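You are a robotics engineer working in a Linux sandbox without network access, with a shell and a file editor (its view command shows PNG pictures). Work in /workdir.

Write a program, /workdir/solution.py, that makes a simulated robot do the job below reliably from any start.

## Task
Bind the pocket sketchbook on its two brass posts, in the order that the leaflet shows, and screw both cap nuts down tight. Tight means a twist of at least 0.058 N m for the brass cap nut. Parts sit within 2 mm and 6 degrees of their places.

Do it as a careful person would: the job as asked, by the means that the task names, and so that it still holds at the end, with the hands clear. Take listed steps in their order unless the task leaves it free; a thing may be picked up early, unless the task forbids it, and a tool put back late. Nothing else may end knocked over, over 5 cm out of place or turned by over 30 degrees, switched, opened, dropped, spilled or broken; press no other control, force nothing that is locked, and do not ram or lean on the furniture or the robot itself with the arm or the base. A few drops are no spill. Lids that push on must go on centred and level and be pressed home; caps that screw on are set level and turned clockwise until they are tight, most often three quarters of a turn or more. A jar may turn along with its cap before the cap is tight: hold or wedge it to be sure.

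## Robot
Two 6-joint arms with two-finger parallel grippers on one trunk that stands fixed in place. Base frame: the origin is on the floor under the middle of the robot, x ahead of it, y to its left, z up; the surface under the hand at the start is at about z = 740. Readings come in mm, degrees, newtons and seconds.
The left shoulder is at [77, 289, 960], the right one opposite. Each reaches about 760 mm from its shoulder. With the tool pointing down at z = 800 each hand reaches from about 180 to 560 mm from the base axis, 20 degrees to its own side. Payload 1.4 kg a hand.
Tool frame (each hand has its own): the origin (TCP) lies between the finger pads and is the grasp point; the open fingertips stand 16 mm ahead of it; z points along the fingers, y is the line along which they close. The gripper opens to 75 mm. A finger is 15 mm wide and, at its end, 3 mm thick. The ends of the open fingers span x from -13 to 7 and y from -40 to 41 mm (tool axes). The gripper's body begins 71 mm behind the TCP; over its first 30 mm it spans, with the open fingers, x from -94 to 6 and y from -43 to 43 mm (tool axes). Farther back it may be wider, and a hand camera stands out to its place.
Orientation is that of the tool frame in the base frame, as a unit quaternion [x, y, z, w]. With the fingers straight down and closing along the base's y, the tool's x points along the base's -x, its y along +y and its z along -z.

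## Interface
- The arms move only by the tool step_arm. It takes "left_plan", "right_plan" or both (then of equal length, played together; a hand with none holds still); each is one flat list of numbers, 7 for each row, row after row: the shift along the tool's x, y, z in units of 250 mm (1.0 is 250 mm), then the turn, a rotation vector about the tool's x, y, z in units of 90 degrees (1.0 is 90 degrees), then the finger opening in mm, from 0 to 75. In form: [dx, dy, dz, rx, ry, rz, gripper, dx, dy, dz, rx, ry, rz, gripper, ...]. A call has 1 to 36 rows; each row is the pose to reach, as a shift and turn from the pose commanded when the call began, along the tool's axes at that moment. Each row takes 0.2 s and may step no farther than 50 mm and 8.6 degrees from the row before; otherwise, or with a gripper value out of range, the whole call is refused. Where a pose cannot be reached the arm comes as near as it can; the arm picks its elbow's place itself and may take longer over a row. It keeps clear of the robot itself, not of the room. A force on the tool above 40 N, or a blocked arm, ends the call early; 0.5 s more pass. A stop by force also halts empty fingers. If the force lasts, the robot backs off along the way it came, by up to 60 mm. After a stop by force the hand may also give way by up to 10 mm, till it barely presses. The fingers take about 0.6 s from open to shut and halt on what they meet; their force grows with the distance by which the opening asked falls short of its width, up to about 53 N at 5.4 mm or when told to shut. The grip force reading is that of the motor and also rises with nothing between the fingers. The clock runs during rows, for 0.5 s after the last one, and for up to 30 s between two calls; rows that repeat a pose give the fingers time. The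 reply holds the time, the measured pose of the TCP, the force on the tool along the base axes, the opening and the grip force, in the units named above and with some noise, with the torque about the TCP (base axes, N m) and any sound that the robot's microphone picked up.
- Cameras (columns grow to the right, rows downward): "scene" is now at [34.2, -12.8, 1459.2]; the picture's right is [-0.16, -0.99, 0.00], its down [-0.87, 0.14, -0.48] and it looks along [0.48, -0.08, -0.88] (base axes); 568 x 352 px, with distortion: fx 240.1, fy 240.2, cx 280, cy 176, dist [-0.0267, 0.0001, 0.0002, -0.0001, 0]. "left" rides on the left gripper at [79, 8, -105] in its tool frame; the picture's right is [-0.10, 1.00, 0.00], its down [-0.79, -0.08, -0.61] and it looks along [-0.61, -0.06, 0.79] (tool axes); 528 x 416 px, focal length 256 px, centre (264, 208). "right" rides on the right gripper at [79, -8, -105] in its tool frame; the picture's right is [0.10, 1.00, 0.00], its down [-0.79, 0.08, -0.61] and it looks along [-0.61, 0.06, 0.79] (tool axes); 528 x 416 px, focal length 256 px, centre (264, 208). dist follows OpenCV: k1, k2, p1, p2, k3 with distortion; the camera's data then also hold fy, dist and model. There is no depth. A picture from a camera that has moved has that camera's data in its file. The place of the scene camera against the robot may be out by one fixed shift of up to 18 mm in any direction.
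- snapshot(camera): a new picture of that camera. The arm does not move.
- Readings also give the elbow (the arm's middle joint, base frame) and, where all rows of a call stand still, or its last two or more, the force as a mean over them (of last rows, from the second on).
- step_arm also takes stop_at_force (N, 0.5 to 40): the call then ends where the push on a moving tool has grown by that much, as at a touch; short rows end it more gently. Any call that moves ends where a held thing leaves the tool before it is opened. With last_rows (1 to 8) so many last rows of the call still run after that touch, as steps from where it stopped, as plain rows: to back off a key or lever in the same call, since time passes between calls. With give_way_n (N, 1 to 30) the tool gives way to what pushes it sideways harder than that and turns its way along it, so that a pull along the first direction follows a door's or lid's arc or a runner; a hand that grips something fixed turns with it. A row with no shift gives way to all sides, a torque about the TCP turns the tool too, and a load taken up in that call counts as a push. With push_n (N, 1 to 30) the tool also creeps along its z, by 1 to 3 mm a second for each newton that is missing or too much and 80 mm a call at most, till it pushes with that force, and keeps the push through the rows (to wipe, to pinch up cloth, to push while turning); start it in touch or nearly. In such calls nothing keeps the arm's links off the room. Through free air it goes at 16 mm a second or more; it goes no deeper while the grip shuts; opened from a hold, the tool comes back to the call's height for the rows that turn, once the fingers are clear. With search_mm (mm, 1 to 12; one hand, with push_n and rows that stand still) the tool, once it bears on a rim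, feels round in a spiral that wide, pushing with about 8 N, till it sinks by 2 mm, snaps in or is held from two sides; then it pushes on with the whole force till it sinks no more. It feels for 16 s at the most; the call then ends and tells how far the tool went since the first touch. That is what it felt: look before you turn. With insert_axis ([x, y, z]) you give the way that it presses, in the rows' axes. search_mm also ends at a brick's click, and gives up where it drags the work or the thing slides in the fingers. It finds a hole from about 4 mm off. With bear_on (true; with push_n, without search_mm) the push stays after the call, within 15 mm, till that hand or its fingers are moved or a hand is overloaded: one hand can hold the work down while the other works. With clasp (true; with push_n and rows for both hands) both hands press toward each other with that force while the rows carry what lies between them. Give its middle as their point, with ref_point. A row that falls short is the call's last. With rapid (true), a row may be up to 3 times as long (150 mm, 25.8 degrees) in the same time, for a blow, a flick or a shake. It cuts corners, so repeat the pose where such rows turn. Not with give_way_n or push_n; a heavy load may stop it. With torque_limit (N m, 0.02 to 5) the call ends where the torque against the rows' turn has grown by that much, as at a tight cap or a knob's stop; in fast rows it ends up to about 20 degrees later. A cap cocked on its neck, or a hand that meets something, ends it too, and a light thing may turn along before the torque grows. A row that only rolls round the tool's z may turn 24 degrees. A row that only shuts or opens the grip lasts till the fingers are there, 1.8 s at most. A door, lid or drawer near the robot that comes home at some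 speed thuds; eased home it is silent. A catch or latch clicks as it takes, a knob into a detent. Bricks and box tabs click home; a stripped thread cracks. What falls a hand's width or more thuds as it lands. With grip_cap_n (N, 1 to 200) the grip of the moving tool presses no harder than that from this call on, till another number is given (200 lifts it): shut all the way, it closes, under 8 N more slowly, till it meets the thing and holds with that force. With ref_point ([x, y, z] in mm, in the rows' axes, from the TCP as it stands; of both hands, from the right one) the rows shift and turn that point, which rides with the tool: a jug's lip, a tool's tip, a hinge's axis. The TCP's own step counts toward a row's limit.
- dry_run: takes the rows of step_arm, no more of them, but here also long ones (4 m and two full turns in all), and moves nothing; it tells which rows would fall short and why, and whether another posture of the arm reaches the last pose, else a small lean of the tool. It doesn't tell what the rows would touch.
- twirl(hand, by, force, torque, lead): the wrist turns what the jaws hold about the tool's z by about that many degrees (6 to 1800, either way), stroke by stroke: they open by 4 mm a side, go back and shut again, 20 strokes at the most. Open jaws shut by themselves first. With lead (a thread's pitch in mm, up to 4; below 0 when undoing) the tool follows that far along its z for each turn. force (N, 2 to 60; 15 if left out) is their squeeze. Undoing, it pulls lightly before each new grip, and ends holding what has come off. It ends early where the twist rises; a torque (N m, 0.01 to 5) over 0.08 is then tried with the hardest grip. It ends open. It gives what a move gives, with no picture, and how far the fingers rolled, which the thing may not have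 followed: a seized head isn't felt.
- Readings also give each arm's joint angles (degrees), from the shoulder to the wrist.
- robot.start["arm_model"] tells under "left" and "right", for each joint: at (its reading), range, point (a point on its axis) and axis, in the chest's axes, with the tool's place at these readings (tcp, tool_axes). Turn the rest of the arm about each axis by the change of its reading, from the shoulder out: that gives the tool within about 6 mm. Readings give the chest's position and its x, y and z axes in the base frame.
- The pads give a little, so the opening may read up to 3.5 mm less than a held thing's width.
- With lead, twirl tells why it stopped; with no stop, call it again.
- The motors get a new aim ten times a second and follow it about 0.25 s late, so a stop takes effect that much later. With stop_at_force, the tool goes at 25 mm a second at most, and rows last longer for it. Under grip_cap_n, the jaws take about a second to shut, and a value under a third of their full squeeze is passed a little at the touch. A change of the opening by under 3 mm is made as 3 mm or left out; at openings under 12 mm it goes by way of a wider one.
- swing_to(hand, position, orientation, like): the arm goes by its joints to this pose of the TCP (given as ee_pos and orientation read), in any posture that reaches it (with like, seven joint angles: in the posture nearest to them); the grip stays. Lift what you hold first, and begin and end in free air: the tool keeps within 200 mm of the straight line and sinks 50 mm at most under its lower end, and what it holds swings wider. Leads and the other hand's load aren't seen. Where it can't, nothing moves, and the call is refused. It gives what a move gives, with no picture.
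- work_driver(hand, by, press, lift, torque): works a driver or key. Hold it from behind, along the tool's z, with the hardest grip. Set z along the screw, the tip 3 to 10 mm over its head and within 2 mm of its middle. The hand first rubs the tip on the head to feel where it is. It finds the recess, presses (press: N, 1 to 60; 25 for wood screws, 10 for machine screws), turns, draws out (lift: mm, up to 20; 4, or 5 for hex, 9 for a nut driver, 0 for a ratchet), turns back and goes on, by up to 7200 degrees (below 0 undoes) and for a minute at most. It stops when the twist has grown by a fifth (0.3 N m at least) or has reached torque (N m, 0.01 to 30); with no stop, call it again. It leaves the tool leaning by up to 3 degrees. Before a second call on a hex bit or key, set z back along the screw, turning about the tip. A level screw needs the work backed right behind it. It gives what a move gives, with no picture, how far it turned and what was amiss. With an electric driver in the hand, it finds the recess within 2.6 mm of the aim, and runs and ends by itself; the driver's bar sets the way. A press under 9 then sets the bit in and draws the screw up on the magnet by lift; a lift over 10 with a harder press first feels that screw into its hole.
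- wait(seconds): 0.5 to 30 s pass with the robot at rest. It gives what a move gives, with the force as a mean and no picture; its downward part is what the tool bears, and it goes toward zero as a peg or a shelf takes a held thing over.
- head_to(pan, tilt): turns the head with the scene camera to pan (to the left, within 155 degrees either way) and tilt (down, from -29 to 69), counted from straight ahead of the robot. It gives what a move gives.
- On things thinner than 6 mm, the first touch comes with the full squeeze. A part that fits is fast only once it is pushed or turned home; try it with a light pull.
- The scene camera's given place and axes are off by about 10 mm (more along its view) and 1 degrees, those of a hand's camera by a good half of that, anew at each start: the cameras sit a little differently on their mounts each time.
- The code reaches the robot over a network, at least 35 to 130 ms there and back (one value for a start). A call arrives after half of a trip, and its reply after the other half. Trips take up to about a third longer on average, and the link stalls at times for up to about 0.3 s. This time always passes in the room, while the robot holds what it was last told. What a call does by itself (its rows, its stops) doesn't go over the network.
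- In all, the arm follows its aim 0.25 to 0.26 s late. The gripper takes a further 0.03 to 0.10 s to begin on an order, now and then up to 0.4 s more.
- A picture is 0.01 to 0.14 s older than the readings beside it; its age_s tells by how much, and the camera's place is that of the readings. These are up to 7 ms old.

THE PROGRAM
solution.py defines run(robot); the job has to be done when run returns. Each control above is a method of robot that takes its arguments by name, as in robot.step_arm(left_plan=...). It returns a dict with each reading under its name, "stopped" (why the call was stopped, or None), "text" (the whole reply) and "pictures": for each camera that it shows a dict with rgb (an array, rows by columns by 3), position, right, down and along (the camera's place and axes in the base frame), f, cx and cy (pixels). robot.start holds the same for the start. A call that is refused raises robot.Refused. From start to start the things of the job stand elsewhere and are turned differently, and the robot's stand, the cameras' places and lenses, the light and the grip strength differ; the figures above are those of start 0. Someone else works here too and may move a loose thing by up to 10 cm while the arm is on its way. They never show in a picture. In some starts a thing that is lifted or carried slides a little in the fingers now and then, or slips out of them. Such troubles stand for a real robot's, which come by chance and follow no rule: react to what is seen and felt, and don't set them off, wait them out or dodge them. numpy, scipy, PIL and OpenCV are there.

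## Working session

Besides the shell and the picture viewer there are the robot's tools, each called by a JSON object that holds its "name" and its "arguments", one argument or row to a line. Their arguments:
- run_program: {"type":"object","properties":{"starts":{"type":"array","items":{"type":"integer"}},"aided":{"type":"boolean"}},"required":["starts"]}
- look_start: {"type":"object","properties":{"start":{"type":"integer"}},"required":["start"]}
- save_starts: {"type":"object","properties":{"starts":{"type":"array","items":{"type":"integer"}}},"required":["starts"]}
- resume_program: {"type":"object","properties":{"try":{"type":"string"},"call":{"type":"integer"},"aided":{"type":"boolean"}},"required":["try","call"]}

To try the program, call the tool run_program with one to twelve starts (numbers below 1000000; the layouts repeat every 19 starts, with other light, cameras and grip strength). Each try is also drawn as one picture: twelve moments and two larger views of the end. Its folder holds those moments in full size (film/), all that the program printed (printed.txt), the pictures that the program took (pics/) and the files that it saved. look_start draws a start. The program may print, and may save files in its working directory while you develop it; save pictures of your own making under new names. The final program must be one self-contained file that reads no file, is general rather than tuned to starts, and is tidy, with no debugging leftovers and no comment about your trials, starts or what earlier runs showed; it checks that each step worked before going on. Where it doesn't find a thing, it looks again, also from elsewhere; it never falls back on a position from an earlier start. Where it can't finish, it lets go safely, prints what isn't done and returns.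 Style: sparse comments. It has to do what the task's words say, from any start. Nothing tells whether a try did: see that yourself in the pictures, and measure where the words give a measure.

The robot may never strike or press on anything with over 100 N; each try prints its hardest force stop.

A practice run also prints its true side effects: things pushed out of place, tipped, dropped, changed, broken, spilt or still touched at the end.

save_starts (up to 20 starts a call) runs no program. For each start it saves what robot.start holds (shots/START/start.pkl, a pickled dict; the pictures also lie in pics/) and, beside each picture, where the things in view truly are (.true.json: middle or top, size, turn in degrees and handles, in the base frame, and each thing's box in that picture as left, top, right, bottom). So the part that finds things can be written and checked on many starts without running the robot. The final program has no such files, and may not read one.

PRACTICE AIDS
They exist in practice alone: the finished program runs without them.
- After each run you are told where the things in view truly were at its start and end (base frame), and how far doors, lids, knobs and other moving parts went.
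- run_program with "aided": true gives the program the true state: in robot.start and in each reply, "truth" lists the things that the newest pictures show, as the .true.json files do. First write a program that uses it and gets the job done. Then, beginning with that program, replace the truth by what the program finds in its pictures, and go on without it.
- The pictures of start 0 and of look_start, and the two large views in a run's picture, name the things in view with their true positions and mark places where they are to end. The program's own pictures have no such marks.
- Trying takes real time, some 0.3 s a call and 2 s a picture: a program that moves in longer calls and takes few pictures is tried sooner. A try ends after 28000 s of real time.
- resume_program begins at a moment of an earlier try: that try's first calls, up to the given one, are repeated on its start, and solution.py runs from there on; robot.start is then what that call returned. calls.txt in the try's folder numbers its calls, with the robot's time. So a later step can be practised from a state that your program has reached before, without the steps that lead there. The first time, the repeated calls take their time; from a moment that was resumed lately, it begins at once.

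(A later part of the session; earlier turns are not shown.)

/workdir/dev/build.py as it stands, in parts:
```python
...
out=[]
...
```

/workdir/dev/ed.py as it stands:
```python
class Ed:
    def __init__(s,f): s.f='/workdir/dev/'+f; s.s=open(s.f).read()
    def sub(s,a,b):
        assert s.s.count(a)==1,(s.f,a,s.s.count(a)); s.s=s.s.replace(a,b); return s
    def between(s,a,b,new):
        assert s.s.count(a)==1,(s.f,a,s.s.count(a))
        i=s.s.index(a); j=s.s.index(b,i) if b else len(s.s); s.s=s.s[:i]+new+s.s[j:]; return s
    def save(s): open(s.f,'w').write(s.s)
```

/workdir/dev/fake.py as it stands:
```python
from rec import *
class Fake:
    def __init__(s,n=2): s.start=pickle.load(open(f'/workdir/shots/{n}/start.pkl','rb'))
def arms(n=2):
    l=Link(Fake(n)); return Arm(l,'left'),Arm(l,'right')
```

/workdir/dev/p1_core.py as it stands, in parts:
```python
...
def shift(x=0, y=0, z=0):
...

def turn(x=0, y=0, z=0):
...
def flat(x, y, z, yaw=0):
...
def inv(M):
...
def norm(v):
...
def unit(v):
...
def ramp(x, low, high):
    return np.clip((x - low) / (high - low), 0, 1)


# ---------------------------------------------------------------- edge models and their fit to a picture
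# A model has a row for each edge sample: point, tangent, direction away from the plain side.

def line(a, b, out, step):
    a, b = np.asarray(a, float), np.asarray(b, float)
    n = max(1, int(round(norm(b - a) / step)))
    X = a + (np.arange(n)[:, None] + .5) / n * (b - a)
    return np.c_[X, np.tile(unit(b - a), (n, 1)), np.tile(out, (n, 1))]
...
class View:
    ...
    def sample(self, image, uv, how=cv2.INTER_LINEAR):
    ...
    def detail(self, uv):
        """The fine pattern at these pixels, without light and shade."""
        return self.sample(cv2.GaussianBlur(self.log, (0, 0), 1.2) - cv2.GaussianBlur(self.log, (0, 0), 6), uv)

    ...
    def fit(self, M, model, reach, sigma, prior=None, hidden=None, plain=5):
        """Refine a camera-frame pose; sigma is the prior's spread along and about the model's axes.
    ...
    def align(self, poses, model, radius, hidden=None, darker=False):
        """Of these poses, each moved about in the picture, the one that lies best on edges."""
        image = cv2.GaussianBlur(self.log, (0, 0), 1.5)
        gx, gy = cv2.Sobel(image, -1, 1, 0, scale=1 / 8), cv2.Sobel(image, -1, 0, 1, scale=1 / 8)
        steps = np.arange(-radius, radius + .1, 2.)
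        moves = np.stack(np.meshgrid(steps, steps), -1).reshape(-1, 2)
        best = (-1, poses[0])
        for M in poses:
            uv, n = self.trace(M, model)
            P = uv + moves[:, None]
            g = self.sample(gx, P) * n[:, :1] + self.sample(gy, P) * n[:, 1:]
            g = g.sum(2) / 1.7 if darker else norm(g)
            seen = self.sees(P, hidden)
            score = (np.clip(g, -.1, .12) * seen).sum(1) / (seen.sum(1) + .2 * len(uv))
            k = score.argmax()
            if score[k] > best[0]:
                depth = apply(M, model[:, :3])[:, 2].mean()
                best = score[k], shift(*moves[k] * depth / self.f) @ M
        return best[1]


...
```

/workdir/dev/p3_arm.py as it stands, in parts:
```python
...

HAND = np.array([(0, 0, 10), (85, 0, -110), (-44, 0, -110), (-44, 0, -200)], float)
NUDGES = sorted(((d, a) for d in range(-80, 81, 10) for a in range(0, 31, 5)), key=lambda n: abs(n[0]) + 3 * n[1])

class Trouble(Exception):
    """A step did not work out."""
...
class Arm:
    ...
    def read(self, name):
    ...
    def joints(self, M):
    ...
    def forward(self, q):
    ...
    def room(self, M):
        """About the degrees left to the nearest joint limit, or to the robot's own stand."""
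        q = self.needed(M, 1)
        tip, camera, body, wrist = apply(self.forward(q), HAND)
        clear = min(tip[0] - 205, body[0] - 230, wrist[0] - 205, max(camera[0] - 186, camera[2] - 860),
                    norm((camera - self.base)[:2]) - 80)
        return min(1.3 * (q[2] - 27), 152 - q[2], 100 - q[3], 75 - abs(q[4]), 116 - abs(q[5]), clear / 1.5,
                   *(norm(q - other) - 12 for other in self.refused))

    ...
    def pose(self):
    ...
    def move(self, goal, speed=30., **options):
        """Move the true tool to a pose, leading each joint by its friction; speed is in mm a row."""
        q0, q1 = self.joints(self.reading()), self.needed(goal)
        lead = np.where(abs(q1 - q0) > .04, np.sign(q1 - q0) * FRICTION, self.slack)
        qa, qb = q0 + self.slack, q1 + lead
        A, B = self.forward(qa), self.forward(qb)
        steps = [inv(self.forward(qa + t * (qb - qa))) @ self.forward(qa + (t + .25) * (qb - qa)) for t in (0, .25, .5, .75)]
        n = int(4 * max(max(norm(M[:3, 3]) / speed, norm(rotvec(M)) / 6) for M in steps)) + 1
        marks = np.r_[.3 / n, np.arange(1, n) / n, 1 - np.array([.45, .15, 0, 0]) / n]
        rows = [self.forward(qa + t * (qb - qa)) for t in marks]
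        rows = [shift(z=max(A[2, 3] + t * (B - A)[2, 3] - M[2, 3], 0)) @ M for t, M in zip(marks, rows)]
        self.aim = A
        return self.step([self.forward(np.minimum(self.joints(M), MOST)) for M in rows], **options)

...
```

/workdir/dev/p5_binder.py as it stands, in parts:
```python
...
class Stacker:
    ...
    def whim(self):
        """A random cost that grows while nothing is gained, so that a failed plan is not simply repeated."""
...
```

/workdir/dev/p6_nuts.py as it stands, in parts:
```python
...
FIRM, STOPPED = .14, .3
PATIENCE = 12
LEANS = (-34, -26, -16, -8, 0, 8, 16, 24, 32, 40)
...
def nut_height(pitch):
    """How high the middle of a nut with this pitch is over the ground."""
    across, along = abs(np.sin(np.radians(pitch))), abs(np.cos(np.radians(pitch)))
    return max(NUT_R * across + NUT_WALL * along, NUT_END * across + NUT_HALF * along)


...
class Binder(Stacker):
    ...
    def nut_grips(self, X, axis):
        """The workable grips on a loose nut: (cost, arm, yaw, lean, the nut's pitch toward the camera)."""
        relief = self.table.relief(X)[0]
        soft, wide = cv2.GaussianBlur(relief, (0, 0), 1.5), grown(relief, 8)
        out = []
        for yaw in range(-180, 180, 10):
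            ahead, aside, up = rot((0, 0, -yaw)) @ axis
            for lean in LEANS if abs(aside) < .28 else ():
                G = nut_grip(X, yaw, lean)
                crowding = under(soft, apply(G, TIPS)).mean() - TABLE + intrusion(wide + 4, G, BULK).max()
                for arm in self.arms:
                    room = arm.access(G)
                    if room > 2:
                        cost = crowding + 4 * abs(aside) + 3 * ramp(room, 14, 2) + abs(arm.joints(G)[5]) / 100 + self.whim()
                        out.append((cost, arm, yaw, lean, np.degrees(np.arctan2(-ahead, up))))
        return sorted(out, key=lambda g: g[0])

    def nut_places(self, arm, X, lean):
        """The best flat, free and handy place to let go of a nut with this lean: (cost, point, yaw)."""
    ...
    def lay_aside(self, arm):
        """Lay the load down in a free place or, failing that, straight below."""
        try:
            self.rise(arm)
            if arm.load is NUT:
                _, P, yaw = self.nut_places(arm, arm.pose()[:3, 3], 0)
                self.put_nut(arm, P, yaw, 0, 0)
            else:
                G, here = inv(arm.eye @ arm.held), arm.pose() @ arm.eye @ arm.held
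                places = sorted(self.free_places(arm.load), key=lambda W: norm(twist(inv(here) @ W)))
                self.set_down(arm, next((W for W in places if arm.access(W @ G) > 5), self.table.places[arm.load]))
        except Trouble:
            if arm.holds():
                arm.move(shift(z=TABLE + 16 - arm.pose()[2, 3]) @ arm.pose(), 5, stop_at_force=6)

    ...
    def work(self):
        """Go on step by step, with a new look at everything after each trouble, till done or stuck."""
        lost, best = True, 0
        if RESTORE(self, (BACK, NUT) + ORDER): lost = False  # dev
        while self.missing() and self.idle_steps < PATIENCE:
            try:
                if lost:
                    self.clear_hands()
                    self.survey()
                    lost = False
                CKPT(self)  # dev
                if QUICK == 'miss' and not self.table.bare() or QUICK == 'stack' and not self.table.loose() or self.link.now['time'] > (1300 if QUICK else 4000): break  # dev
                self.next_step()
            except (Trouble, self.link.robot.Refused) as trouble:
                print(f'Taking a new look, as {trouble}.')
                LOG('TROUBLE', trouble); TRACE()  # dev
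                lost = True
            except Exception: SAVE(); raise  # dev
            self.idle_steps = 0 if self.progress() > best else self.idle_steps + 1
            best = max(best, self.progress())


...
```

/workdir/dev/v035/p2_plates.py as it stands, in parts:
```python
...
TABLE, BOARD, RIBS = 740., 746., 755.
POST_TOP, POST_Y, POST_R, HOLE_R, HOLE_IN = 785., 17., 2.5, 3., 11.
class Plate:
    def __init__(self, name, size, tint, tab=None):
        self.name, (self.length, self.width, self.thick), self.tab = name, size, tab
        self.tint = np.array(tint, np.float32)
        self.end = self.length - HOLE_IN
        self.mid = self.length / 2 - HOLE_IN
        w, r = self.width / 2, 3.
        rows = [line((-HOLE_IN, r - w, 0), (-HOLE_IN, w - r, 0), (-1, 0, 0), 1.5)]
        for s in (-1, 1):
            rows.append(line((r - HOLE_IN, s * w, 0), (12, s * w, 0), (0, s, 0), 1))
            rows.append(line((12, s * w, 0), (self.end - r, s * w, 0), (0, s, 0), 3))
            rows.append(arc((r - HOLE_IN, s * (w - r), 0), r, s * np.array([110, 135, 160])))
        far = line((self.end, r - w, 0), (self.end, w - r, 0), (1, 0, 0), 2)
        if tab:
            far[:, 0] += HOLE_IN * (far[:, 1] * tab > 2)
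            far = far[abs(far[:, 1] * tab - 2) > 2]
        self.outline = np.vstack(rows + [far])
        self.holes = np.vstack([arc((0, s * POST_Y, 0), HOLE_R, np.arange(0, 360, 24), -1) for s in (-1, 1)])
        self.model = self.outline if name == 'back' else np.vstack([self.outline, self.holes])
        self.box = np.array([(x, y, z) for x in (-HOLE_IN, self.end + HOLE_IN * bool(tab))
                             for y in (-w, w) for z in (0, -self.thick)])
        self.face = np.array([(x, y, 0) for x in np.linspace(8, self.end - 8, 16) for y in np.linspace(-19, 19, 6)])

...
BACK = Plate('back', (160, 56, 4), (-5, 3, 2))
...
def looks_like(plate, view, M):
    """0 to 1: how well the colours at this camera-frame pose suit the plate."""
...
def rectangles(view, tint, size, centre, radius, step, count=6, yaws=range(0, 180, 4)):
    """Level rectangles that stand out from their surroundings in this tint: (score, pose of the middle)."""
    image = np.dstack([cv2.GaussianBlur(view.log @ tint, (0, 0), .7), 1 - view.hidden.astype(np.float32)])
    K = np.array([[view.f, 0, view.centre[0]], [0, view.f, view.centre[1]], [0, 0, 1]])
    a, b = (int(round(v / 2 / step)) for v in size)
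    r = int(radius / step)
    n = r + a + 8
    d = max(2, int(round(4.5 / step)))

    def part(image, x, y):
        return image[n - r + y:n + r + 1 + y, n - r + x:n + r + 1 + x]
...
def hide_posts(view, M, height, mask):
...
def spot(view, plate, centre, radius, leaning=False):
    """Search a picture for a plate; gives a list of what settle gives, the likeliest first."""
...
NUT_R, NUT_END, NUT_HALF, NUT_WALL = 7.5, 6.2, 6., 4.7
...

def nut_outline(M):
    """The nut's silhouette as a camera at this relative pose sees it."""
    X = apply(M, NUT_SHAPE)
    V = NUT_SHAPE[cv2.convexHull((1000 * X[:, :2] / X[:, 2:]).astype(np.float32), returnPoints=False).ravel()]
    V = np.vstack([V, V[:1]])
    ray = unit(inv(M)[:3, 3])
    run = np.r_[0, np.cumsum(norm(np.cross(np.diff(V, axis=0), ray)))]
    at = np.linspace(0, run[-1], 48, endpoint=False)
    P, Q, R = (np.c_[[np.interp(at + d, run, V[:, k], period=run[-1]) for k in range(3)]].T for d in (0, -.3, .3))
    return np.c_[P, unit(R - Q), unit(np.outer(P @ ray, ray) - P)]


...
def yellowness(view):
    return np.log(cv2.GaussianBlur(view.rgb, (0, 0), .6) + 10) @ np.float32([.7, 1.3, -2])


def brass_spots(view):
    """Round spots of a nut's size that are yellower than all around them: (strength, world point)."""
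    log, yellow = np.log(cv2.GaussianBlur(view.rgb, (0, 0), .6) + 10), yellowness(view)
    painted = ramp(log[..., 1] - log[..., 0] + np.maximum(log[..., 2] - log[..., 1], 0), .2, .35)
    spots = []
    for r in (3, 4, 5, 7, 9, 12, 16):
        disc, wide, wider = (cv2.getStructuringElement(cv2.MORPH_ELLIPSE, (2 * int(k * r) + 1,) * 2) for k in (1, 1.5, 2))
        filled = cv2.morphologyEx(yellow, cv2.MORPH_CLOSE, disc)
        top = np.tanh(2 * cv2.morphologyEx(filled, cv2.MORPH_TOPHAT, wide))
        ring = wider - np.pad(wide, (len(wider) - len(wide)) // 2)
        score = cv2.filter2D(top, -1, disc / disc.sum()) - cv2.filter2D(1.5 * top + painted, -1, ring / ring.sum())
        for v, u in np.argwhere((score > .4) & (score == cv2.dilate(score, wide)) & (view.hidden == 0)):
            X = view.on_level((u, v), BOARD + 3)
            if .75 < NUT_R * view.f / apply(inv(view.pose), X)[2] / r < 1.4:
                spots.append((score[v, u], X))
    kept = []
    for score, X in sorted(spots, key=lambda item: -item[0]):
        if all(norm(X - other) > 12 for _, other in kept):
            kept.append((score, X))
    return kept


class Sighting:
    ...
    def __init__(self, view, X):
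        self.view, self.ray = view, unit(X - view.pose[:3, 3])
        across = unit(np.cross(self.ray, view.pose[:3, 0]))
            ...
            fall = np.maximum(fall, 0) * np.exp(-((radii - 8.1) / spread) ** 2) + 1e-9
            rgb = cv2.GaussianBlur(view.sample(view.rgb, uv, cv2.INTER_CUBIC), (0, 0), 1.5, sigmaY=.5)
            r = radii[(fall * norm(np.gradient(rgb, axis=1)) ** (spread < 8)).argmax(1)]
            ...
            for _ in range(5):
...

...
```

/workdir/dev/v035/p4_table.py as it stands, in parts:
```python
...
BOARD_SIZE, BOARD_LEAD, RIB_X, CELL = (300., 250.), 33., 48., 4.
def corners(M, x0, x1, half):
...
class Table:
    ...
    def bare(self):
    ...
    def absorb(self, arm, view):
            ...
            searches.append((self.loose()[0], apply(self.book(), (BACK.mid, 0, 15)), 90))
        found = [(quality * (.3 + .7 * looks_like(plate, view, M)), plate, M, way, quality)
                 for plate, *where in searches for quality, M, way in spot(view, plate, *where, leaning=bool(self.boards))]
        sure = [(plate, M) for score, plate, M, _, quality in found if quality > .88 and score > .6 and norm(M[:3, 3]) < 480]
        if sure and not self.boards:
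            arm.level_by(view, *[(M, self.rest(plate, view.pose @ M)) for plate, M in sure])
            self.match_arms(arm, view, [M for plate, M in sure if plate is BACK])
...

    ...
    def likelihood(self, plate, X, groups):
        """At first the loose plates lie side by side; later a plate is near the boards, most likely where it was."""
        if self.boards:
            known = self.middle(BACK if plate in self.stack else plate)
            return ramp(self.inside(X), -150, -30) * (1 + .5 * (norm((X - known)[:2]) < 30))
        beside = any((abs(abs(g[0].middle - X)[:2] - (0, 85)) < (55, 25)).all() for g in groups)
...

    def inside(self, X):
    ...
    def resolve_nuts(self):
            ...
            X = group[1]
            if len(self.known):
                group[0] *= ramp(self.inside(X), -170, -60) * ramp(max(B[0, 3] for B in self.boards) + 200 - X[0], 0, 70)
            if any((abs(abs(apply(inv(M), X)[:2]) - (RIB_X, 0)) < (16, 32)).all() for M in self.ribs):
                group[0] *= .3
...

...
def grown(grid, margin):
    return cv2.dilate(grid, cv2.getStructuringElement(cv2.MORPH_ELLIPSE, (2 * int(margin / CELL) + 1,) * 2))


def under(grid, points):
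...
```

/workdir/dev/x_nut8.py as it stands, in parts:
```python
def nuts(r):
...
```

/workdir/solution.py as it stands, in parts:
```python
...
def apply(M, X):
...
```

```bash
cd /workdir; python3 - <<'EOF'
import sys; sys.path.insert(0,'dev')
from ed import Ed
e=Ed('p3_arm.py')
e.sub('''HAND = np.array([(0, 0, 10), (85, 0, -110), (-44, 0, -110), (-44, 0, -200)], float)
''','''# The hand's camera, palm and wrist, which have to stay clear of the robot's stand.
HAND = np.array([(85, 0, -110), (-44, 0, -47), (-44, 0, -200)], float)
''')
e.sub('''        tip, camera, body, wrist = apply(self.forward(q), HAND)
        clear = min(tip[0] - 205, body[0] - 230, wrist[0] - 205, max(camera[0] - 186, camera[2] - 860),
''','''        camera, palm, wrist = apply(self.forward(q), HAND)
        clear = min(palm[0] - 238, wrist[0] - 205, max(camera[0] - 186, camera[2] - 860),
''')
e.save()
EOF
python3 dev/build.py final; awk 'length>120{print FILENAME":"FNR": "$0}' solution.py | cut -c1-200; python3 -m pyflakes solution.py 2>&1 | head; python3 - <<'EOF'
import re,ast
s=open('/workdir/solution.py').read()
t=ast.parse(s)
names=[n.name for n in ast.walk(t) if isinstance(n,(ast.FunctionDef,ast.ClassDef))]+[x.id for n in t.body if isinstance(n,ast.Assign) for tt in n.targets for x in ast.walk(tt) if isinstance(x,ast.Name)]
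print([n for n in set(names) if len(re.findall(r'\b%s\b'%n,s))<2])
attrs=set(re.findall(r'self\.(\w+)',s)); print([a for a in attrs if len(re.findall(r'\.%s\b'%a,s))<2 and a not in names])
EOF
```

```text
1856 lines
solution.py:338:         score = cv2.GaussianBlur((.6 * total / (weight + .5) + .4 * worst).astype(np.float32) * (weight > 3), (0, 0), 1.2)
solution.py:458:         disc, wide, wider = (cv2.getStructuringElement(cv2.MORPH_ELLIPSE, (2 * int(k * r) + 1,) * 2) for k in (1, 1.5, 2))
solution.py:484:             fall = -cv2.GaussianBlur(np.gradient(view.sample(yellow, uv, cv2.INTER_CUBIC), axis=1), (0, 0), 3, sigmaY=.5)
solution.py:496:         support = np.maximum(*(a * np.sqrt(1 - along ** 2) + b * along for a, b in ((NUT_R, NUT_WALL), (NUT_END, NUT_HALF))))
solution.py:511:         return self.X + NUT_HALF * facing[:, None] + radius * out, unit(np.cross(np.cross(facing[:, None], out), self.ray))
solution.py:527: FINGER = np.array([(5.6, .1, 16), (6.5, 2.6, 16), (6.7, 7.45, -11.5), (7, 21.2, -45), (-6.8, -.1, 14.1), (-49.6, 2, -36)])
solution.py:751:         steps = [inv(self.forward(qa + t * (qb - qa))) @ self.forward(qa + (t + .25) * (qb - qa)) for t in (0, .25, .5, .75)]
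solution.py:894:                  for plate, *where in searches for quality, M, way in spot(view, plate, *where, leaning=bool(self.boards))]
solution.py:895:         sure = [(plate, M) for score, plate, M, _, quality in found if quality > .88 and score > .6 and norm(M[:3, 3]) < 480]
solution.py:903:         self.spots += [(score / (1 + (norm(X - view.pose[:3, 3]) / 520) ** 4), X, id(view)) for score, X in brass_spots(view)]
solution.py:909:             gap = (max(theirs, key=lambda s: s.weight).middle - apply(view.pose @ backs[0], (BACK.mid, 0, 0))) * (1, 1, 0)
solution.py:989:                 group[0] *= ramp(self.inside(X), -170, -60) * ramp(max(B[0, 3] for B in self.boards) + 200 - X[0], 0, 70)
solution.py:1005:         shapes += [(corners(W, -HOLE_IN, plate.box[:, 0].max(), plate.width / 2), POST_TOP + 9 if plate is BACK else W[2, 3])
solution.py:1007:         shapes += [(corners(shift(*X), -9, 9, 9), X[2] + NUT_R) for X in self.nuts[:2 - len(self.turns)] if X is not ignored]
solution.py:1105:         """Measure a plate that lies in view, or the book's top for the back; gives its pose as this arm has to take it."""
solution.py:1149:                 poses = [arm.held @ pivot @ turn(y=pitch + d) @ inv(pivot) @ shift(x) for d in (-2, 2) for x in (-5, 0, 5)]
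solution.py:1228:             blocked = max(0, under(relief, apply(W, [(x + dx, y, 0) for dx in (-8, 8) for y in (-40, 40)])).max() - bottom)
solution.py:1235:                             out.append((min(blocked, 8) + 3 * ramp(room, 12, 2) + abs(lean - 6) / 8 + self.whim(), arm, G))
solution.py:1253:             out += [flat(x, y, floor + plate.thick, yaw) @ shift(-plate.mid) for (x, y, _), floor in zip(middles[free], z[free])]
solution.py:1381:             T = view.fit(M, top.outline, 2.5, (1, 1, .2, .1, .1, 1), hidden=hide_posts(view, M, height, hidden.copy()), plain=3)[0]
solution.py:1388:                 if norm(miss[:2]) + .3 * abs(miss[5]) < (1.2 if k else .5) and abs(miss[2] - 4.5) < 2 and norm(miss[3:5]) < 1.5:
solution.py:1467: BULK = np.array([(x, y, z) for x, z in ((-50, -36), (-94, -71), (-96, -150), (96, -92), (7, -45)) for y in (-45, 0, 45)])
solution.py:1538:                         cost = crowding + 4 * abs(aside) + 3 * ramp(room, 14, 2) + abs(arm.joints(G)[5]) / 100 + self.whim()
solution.py:1548:         points = points[(points[:, 2] <= BOARD) & (points[:, 2] == under(low, points)) & (under(-grown(-known.astype(np.float32), 30), points) > 0)]
solution.py:1639:             return grip[0] + places[grip[1], lean][0] + pitch / 8 + 8 * ramp(pitch, 35, 50) + (abs(grip[3]) + abs(lean)) / 40
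solution.py:1686:         """Grip the nut at this place in the tool and turn it clockwise by a stroke; gives the twists felt on the way."""
python3.13: No module named pyflakes
[]
['tab']
```

```bash
cd /workdir; cat dev/t_table.py; python3 - <<'EOF'
import sys; sys.path.insert(0,'dev')
from ed import Ed
e=Ed('p2_plates.py')
e.sub("self.name, (self.length, self.width, self.thick), self.tab = name, size, tab","self.name, (self.length, self.width, self.thick) = name, size")
e.sub('''        score = cv2.GaussianBlur((.6 * total / (weight + .5) + .4 * worst).astype(np.float32) * (weight > 3), (0, 0), 1.2)
''','''        score = blur((.6 * total / (weight + .5) + .4 * worst).astype(np.float32) * (weight > 3), 1.2)
''')
e.sub("cv2.GaussianBlur(view.log @ tint, (0, 0), .7)","blur(view.log @ tint, .7)")
e.sub("return np.log(cv2.GaussianBlur(view.rgb, (0, 0), .6) + 10) @","return np.log(blur(view.rgb, .6) + 10) @")
e.sub("log, yellow = np.log(cv2.GaussianBlur(view.rgb, (0, 0), .6) + 10)","log, yellow = np.log(blur(view.rgb, .6) + 10)")
e.sub('''        disc, wide, wider = (cv2.getStructuringElement(cv2.MORPH_ELLIPSE, (2 * int(k * r) + 1,) * 2) for k in (1, 1.5, 2))
''','''        disc, wide, wider = (round_kernel(k * r) for k in (1, 1.5, 2))
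''')
e.sub("-cv2.GaussianBlur(np.gradient(view.sample(yellow, uv, cv2.INTER_CUBIC), axis=1), (0, 0), 3, sigmaY=.5)","-blur(np.gradient(view.sample(yellow, uv, cv2.INTER_CUBIC), axis=1), 3, .5)")
e.sub("cv2.GaussianBlur(view.sample(view.rgb, uv, cv2.INTER_CUBIC), (0, 0), 1.5, sigmaY=.5)","blur(view.sample(view.rgb, uv, cv2.INTER_CUBIC), 1.5, .5)")
e.sub('''        support = np.maximum(*(a * np.sqrt(1 - along ** 2) + b * along for a, b in ((NUT_R, NUT_WALL), (NUT_END, NUT_HALF))))
''','''        support = nut_extent(np.sqrt(1 - along ** 2), along)
''')
e.sub('''def nut_outline(M):''','''def nut_extent(across, along):
    """How far a nut reaches from its middle in a direction with these parts across and along its axis."""
    return np.maximum(NUT_R * across + NUT_WALL * along, NUT_END * across + NUT_HALF * along)


def nut_outline(M):''')
e.sub('''        return self.X + NUT_HALF * facing[:, None] + radius * out, unit(np.cross(np.cross(facing[:, None], out), self.ray))
''','''        normals = unit(np.cross(np.cross(facing[:, None], out), self.ray))
        return self.X + NUT_HALF * facing[:, None] + radius * out, normals
''')
e.save()
e=Ed('p1_core.py')
e.sub('''    return np.clip((x - low) / (high - low), 0, 1)
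''','''    return np.clip((x - low) / (high - low), 0, 1)


def blur(image, across, down=0):
    return cv2.GaussianBlur(image, (0, 0), across, sigmaY=down)


def round_kernel(radius):
    return cv2.getStructuringElement(cv2.MORPH_ELLIPSE, (2 * int(radius) + 1,) * 2)
''')
e.sub("cv2.GaussianBlur(self.log, (0, 0), 1.2) - cv2.GaussianBlur(self.log, (0, 0), 6)","blur(self.log, 1.2) - blur(self.log, 6)")
e.sub("cv2.GaussianBlur(self.log, (0, 0), 1.5)","blur(self.log, 1.5)")
e.save()
e=Ed('p3_arm.py')
e.sub('''FINGER = np.array([(5.6, .1, 16), (6.5, 2.6, 16), (6.7, 7.45, -11.5), (7, 21.2, -45), (-6.8, -.1, 14.1), (-49.6, 2, -36)])
''','''FINGER = np.array([(5.6, .1, 16), (6.5, 2.6, 16), (6.7, 7.45, -11.5), (7, 21.2, -45),
                   (-6.8, -.1, 14.1), (-49.6, 2, -36)])
''')
e.sub('''        A, B = self.forward(qa), self.forward(qb)
        steps = [inv(self.forward(qa + t * (qb - qa))) @ self.forward(qa + (t + .25) * (qb - qa)) for t in (0, .25, .5, .75)]
''','''        way = [self.forward(q) for q in np.linspace(qa, qb, 5)]
        A, B, steps = way[0], way[-1], [inv(M) @ N for M, N in zip(way, way[1:])]
''')
e.save()
e=Ed('p4_table.py')
e.sub('''        found = [(quality * (.3 + .7 * looks_like(plate, view, M)), plate, M, way, quality)
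                 for plate, *where in searches for quality, M, way in spot(view, plate, *where, leaning=bool(self.boards))]
        sure = [(plate, M) for score, plate, M, _, quality in found if quality > .88 and score > .6 and norm(M[:3, 3]) < 480]
''','''        found = [(quality * (.3 + .7 * looks_like(plate, view, M)), plate, M, way, quality)
                 for plate, *where in searches for quality, M, way in spot(view, plate, *where, bool(self.boards))]
        sure = [(plate, M) for score, plate, M, _, quality in found
                if quality > .88 and score > .6 and norm(M[:3, 3]) < 480]
''')
e.sub('''        self.spots += [(score / (1 + (norm(X - view.pose[:3, 3]) / 520) ** 4), X, id(view)) for score, X in brass_spots(view)]
''','''        self.spots += [(score / (1 + (norm(X - view.pose[:3, 3]) / 520) ** 4), X, len(self.spots))
                       for score, X in brass_spots(view)]
''')
e.sub('''            gap = (max(theirs, key=lambda s: s.weight).middle - apply(view.pose @ backs[0], (BACK.mid, 0, 0))) * (1, 1, 0)
''','''            ours = apply(view.pose @ backs[0], (BACK.mid, 0, 0))
            gap = (max(theirs, key=lambda s: s.weight).middle - ours) * (1, 1, 0)
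''')
e.sub('''            if len(self.known):
                group[0] *= ramp(self.inside(X), -170, -60) * ramp(max(B[0, 3] for B in self.boards) + 200 - X[0], 0, 70)
''','''            if self.boards:
                group[0] *= ramp(self.inside(X), -170, -60) * ramp(X[0] - max(B[0, 3] for B in self.boards), 200, 130)
''')
e.sub('''        shapes += [(corners(W, -HOLE_IN, plate.box[:, 0].max(), plate.width / 2), POST_TOP + 9 if plate is BACK else W[2, 3])
                   for plate, W in self.places.items() if plate is not ignored]
        shapes += [(corners(shift(*X), -9, 9, 9), X[2] + NUT_R) for X in self.nuts[:2 - len(self.turns)] if X is not ignored]
''','''        shapes += [(corners(W, -HOLE_IN, plate.box[:, 0].max(), plate.width / 2),
                    POST_TOP + 9 if plate is BACK else W[2, 3])
                   for plate, W in self.places.items() if plate is not ignored]
        shapes += [(corners(shift(*X), -9, 9, 9), X[2] + NUT_R)
                   for X in self.nuts[:len(self.bare())] if X is not ignored]
''')
e.sub("return cv2.dilate(grid, cv2.getStructuringElement(cv2.MORPH_ELLIPSE, (2 * int(margin / CELL) + 1,) * 2))","return cv2.dilate(grid, round_kernel(margin / CELL))")
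e.save()
e=Ed('p5_binder.py')
e.sub('''"""Measure a plate that lies in view, or the book's top for the back; gives its pose as this arm has to take it."""''','''"""Measure a plate in view, or the book's top for the back; gives its pose as this arm has to take it."""''')
e.sub('''                poses = [arm.held @ pivot @ turn(y=pitch + d) @ inv(pivot) @ shift(x) for d in (-2, 2) for x in (-5, 0, 5)]
''','''                poses = [arm.held @ pivot @ turn(y=pitch + d) @ inv(pivot) @ shift(x)
                         for d in (-2, 2) for x in (-5, 0, 5)]
''')
e.sub('''            blocked = max(0, under(relief, apply(W, [(x + dx, y, 0) for dx in (-8, 8) for y in (-40, 40)])).max() - bottom)
''','''            beside = apply(W, [(x + dx, y, 0) for dx in (-8, 8) for y in (-40, 40)])
            blocked = np.clip(under(relief, beside).max() - bottom, 0, 8)
''')
e.sub("out.append((min(blocked, 8) + 3 * ramp","out.append((blocked + 3 * ramp")
e.sub('''            out += [flat(x, y, floor + plate.thick, yaw) @ shift(-plate.mid) for (x, y, _), floor in zip(middles[free], z[free])]
''','''            out += [flat(x, y, floor + plate.thick, yaw) @ shift(-plate.mid)
                    for (x, y, _), floor in zip(middles[free], z[free])]
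''')
e.sub('''            T = view.fit(M, top.outline, 2.5, (1, 1, .2, .1, .1, 1), hidden=hide_posts(view, M, height, hidden.copy()), plain=3)[0]
''','''            behind = hide_posts(view, M, height, hidden.copy())
            T = view.fit(M, top.outline, 2.5, (1, 1, .2, .1, .1, 1), hidden=behind, plain=3)[0]
''')
e.sub('''                if norm(miss[:2]) + .3 * abs(miss[5]) < (1.2 if k else .5) and abs(miss[2] - 4.5) < 2 and norm(miss[3:5]) < 1.5:
''','''                centred = norm(miss[:2]) + .3 * abs(miss[5]) < (1.2 if k else .5)
                if centred and abs(miss[2] - 4.5) < 2 and norm(miss[3:5]) < 1.5:
''')
e.save()
e=Ed('p6_nuts.py')
e.sub('''BULK = np.array([(x, y, z) for x, z in ((-50, -36), (-94, -71), (-96, -150), (96, -92), (7, -45)) for y in (-45, 0, 45)])
''','''BULK = np.array([(x, y, z) for x, z in ((-50, -36), (-94, -71), (-96, -150), (96, -92), (7, -45))
                 for y in (-45, 0, 45)])
''')
e.sub('''    across, along = abs(np.sin(np.radians(pitch))), abs(np.cos(np.radians(pitch)))
    return max(NUT_R * across + NUT_WALL * along, NUT_END * across + NUT_HALF * along)
''','''    return nut_extent(abs(np.sin(np.radians(pitch))), abs(np.cos(np.radians(pitch))))
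''')
e.sub("soft, wide = cv2.GaussianBlur(relief, (0, 0), 1.5), grown(relief, 8)","soft, wide = blur(relief, 1.5), grown(relief, 8)")
e.sub('''                        cost = crowding + 4 * abs(aside) + 3 * ramp(room, 14, 2) + abs(arm.joints(G)[5]) / 100 + self.whim()
                        out.append((cost, arm,''','''                        cost = crowding + 4 * abs(aside) + 3 * ramp(room, 14, 2) + abs(arm.joints(G)[5]) / 100
                        out.append((cost + self.whim(), arm,''')
e.sub('''        points = points[(points[:, 2] <= BOARD) & (points[:, 2] == under(low, points)) & (under(-grown(-known.astype(np.float32), 30), points) > 0)]
''','''        safe = under(cv2.erode(known, round_kernel(30 / CELL)), points) > 0
        points = points[safe & (points[:, 2] <= BOARD) & (points[:, 2] == under(low, points))]
''')
e.sub('''            return grip[0] + places[grip[1], lean][0] + pitch / 8 + 8 * ramp(pitch, 35, 50) + (abs(grip[3]) + abs(lean)) / 40
''','''            toppling = pitch / 8 + 8 * ramp(pitch, 35, 50)
            return grip[0] + places[grip[1], lean][0] + toppling + (abs(grip[3]) + abs(lean)) / 40
''')
e.sub('''"""Grip the nut at this place in the tool and turn it clockwise by a stroke; gives the twists felt on the way."""''','''"""Grip the nut at this place in the tool and turn it clockwise by a stroke; gives the twists felt."""''')
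e.sub("PATIENCE = 12","PATIENCE = 30")
e.save()
EOF
python3 dev/build.py final; awk 'length>120{print FILENAME":"FNR": "$0}' solution.py | cut -c1-200; grep -n "GaussianBlur" solution.py
```

```text
from fake import *
import json,time,builtins
import p4_table,p3_arm
def truth(n): return json.load(open(f'/workdir/shots/{n%19}/pics/000_scene.true.json'))['things']
def survey(run,n,idx=(1,2,3,4,9,8,7,6)):
    R=load(run); A=dict(zip(('left','right'),arms(n%19))); T=Table(); keep=[]
    for i in idx:
        v=mkview(R[i]); a=A[R[i]['side']]; a.eye=v.eye; v.pose=a.corrected(v.tool)@a.eye; T.absorb(a,v); keep.append(v)
    ok=T.resolve(); return T,A,ok
if __name__=='__main__':
  for n in map(int,sys.argv[2:]):
    t0=time.time(); T,A,ok=survey(f'{sys.argv[1]}_start{n}',n); tr={t['name']:t for t in truth(n)}
    print("==",n,[p.name for p in ok],round(time.time()-t0),[t['centre'][:2] for t in truth(n) if 'nut' in t['name']])
    for p,W in T.places.items():
        t=tr.get('sketchbook back' if p is BACK else p.name)
        if t: print('   ',p.name[:5],(apply(W,(p.mid+5.5*bool(p.tab),0,0))-t['centre'])[:2].round(),round(wrap(yaw_of(W)-t['yaw'])),end='')
    print()
    pickle.dump((T.places and {p.name:W for p,W in T.places.items()},T.nuts,T.boards,T.ribs,T.known),open(f'/workdir/tmp/tab{n}.pkl','wb'))
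1883 lines
85:    return cv2.GaussianBlur(image, (0, 0), across, sigmaY=down)
```

```bash
cd /workdir/dev; sed -i 's/5.5\*bool(p.tab)/5.5*(p in (ORANGE,PINK))/; s/ok=T.resolve(); return/ok=T.resolve(); T.resolve_nuts(); return/' t_table.py; python3 t_table.py 037 32 27 31 34 35 38 44 29 22 20 23 26 2>&1 | grep -E "^ ?nuts|==|Error|File" | cut -c1-170
```

```text
 nuts 1.05@407,168 0.23@571,-434 0.17@458,316 0.14@283,-39 0.12@233,358 0.07@322,363
== 32 [] 22 [[406.0, 164.0], [571.0, -438.0]]
 nuts 1.25@398,221 0.25@542,-498 0.17@433,301 0.10@259,367 0.09@580,263 0.06@306,-143
== 27 [] 23 [[408.0, 250.0], [534.0, -474.0]]
 nuts 0.99@389,211 0.53@507,-179 0.08@311,91 0.07@327,176 0.05@509,294 0.05@253,348
== 31 [] 23 [[396.0, 213.0], [522.0, -176.0]]
 nuts 0.78@419,309 0.40@558,-218 0.11@283,99 0.08@475,238 0.08@313,-191 0.07@451,178
== 34 [] 23 [[427.0, 307.0], [552.0, -232.0]]
 nuts 1.48@397,132 0.56@523,-236 0.12@464,191 0.07@433,397 0.04@277,-49 0.04@288,-553
== 35 [] 23 [[393.0, 141.0], [529.0, -222.0]]
 nuts 1.24@301,167 1.24@358,-215 0.07@358,444 0.04@231,72 0.04@230,-105 0.03@409,474
== 38 [] 23 [[300.0, 167.0], [372.0, -216.0]]
 nuts 0.85@412,-161 0.82@403,343 0.14@253,370 0.05@581,260 0.05@365,512 0.04@434,260
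== 44 [] 23 [[397.0, 342.0], [414.0, -149.0]]
 nuts 0.74@225,259 0.59@256,-356 0.12@332,322 0.05@285,483 0.03@321,7 0.02@484,273
== 29 [] 24 [[225.0, 266.0], [256.0, -357.0]]
 nuts 0.71@245,-252 0.54@225,160 0.15@398,99 0.12@483,256 0.09@291,474 0.05@195,-220
== 22 [] 25 [[225.0, 163.0], [245.0, -250.0]]
 nuts 1.19@397,-252 0.83@291,156 0.10@568,192 0.08@302,202 0.08@408,393 0.08@220,330
== 20 [] 24 [[296.0, 160.0], [403.0, -242.0]]
 nuts 1.29@308,158 0.61@318,-376 0.10@364,306 0.05@202,-87 0.01@286,520 0.01@518,279
== 23 [] 24 [[311.0, 159.0], [318.0, -376.0]]
 nuts 0.94@303,202 0.49@304,-294 0.11@515,275 0.09@185,70 0.06@402,481 0.06@328,474
== 26 [] 24 [[310.0, 209.0], [296.0, -283.0]]
```

```bash
cd /workdir; python3 - <<'EOF'
import sys; sys.path.insert(0,'dev')
from ed import Ed
e=Ed('p6_nuts.py')
e.sub('''                _, P, yaw = self.nut_places(arm, arm.pose()[:3, 3], 0)
''','''                _, P, yaw = self.nut_places(arm, arm.pose()[:3, 3], 0)
                if P is None:
                    raise Trouble('there is no place for the nut')
''')
e.sub("except (Trouble, self.link.robot.Refused) as trouble:","except (Trouble, self.link.robot.Refused, ValueError, cv2.error) as trouble:")
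e.sub("self.link.now['time'] > (1300 if QUICK else 4000)","self.link.now['time'] > (1300 if QUICK else 2800)")
e.save()
EOF
python3 dev/build.py; mkdir -p dev/v039; cp dev/p?_*.py dev/v039/
```

```text
1990 lines
```

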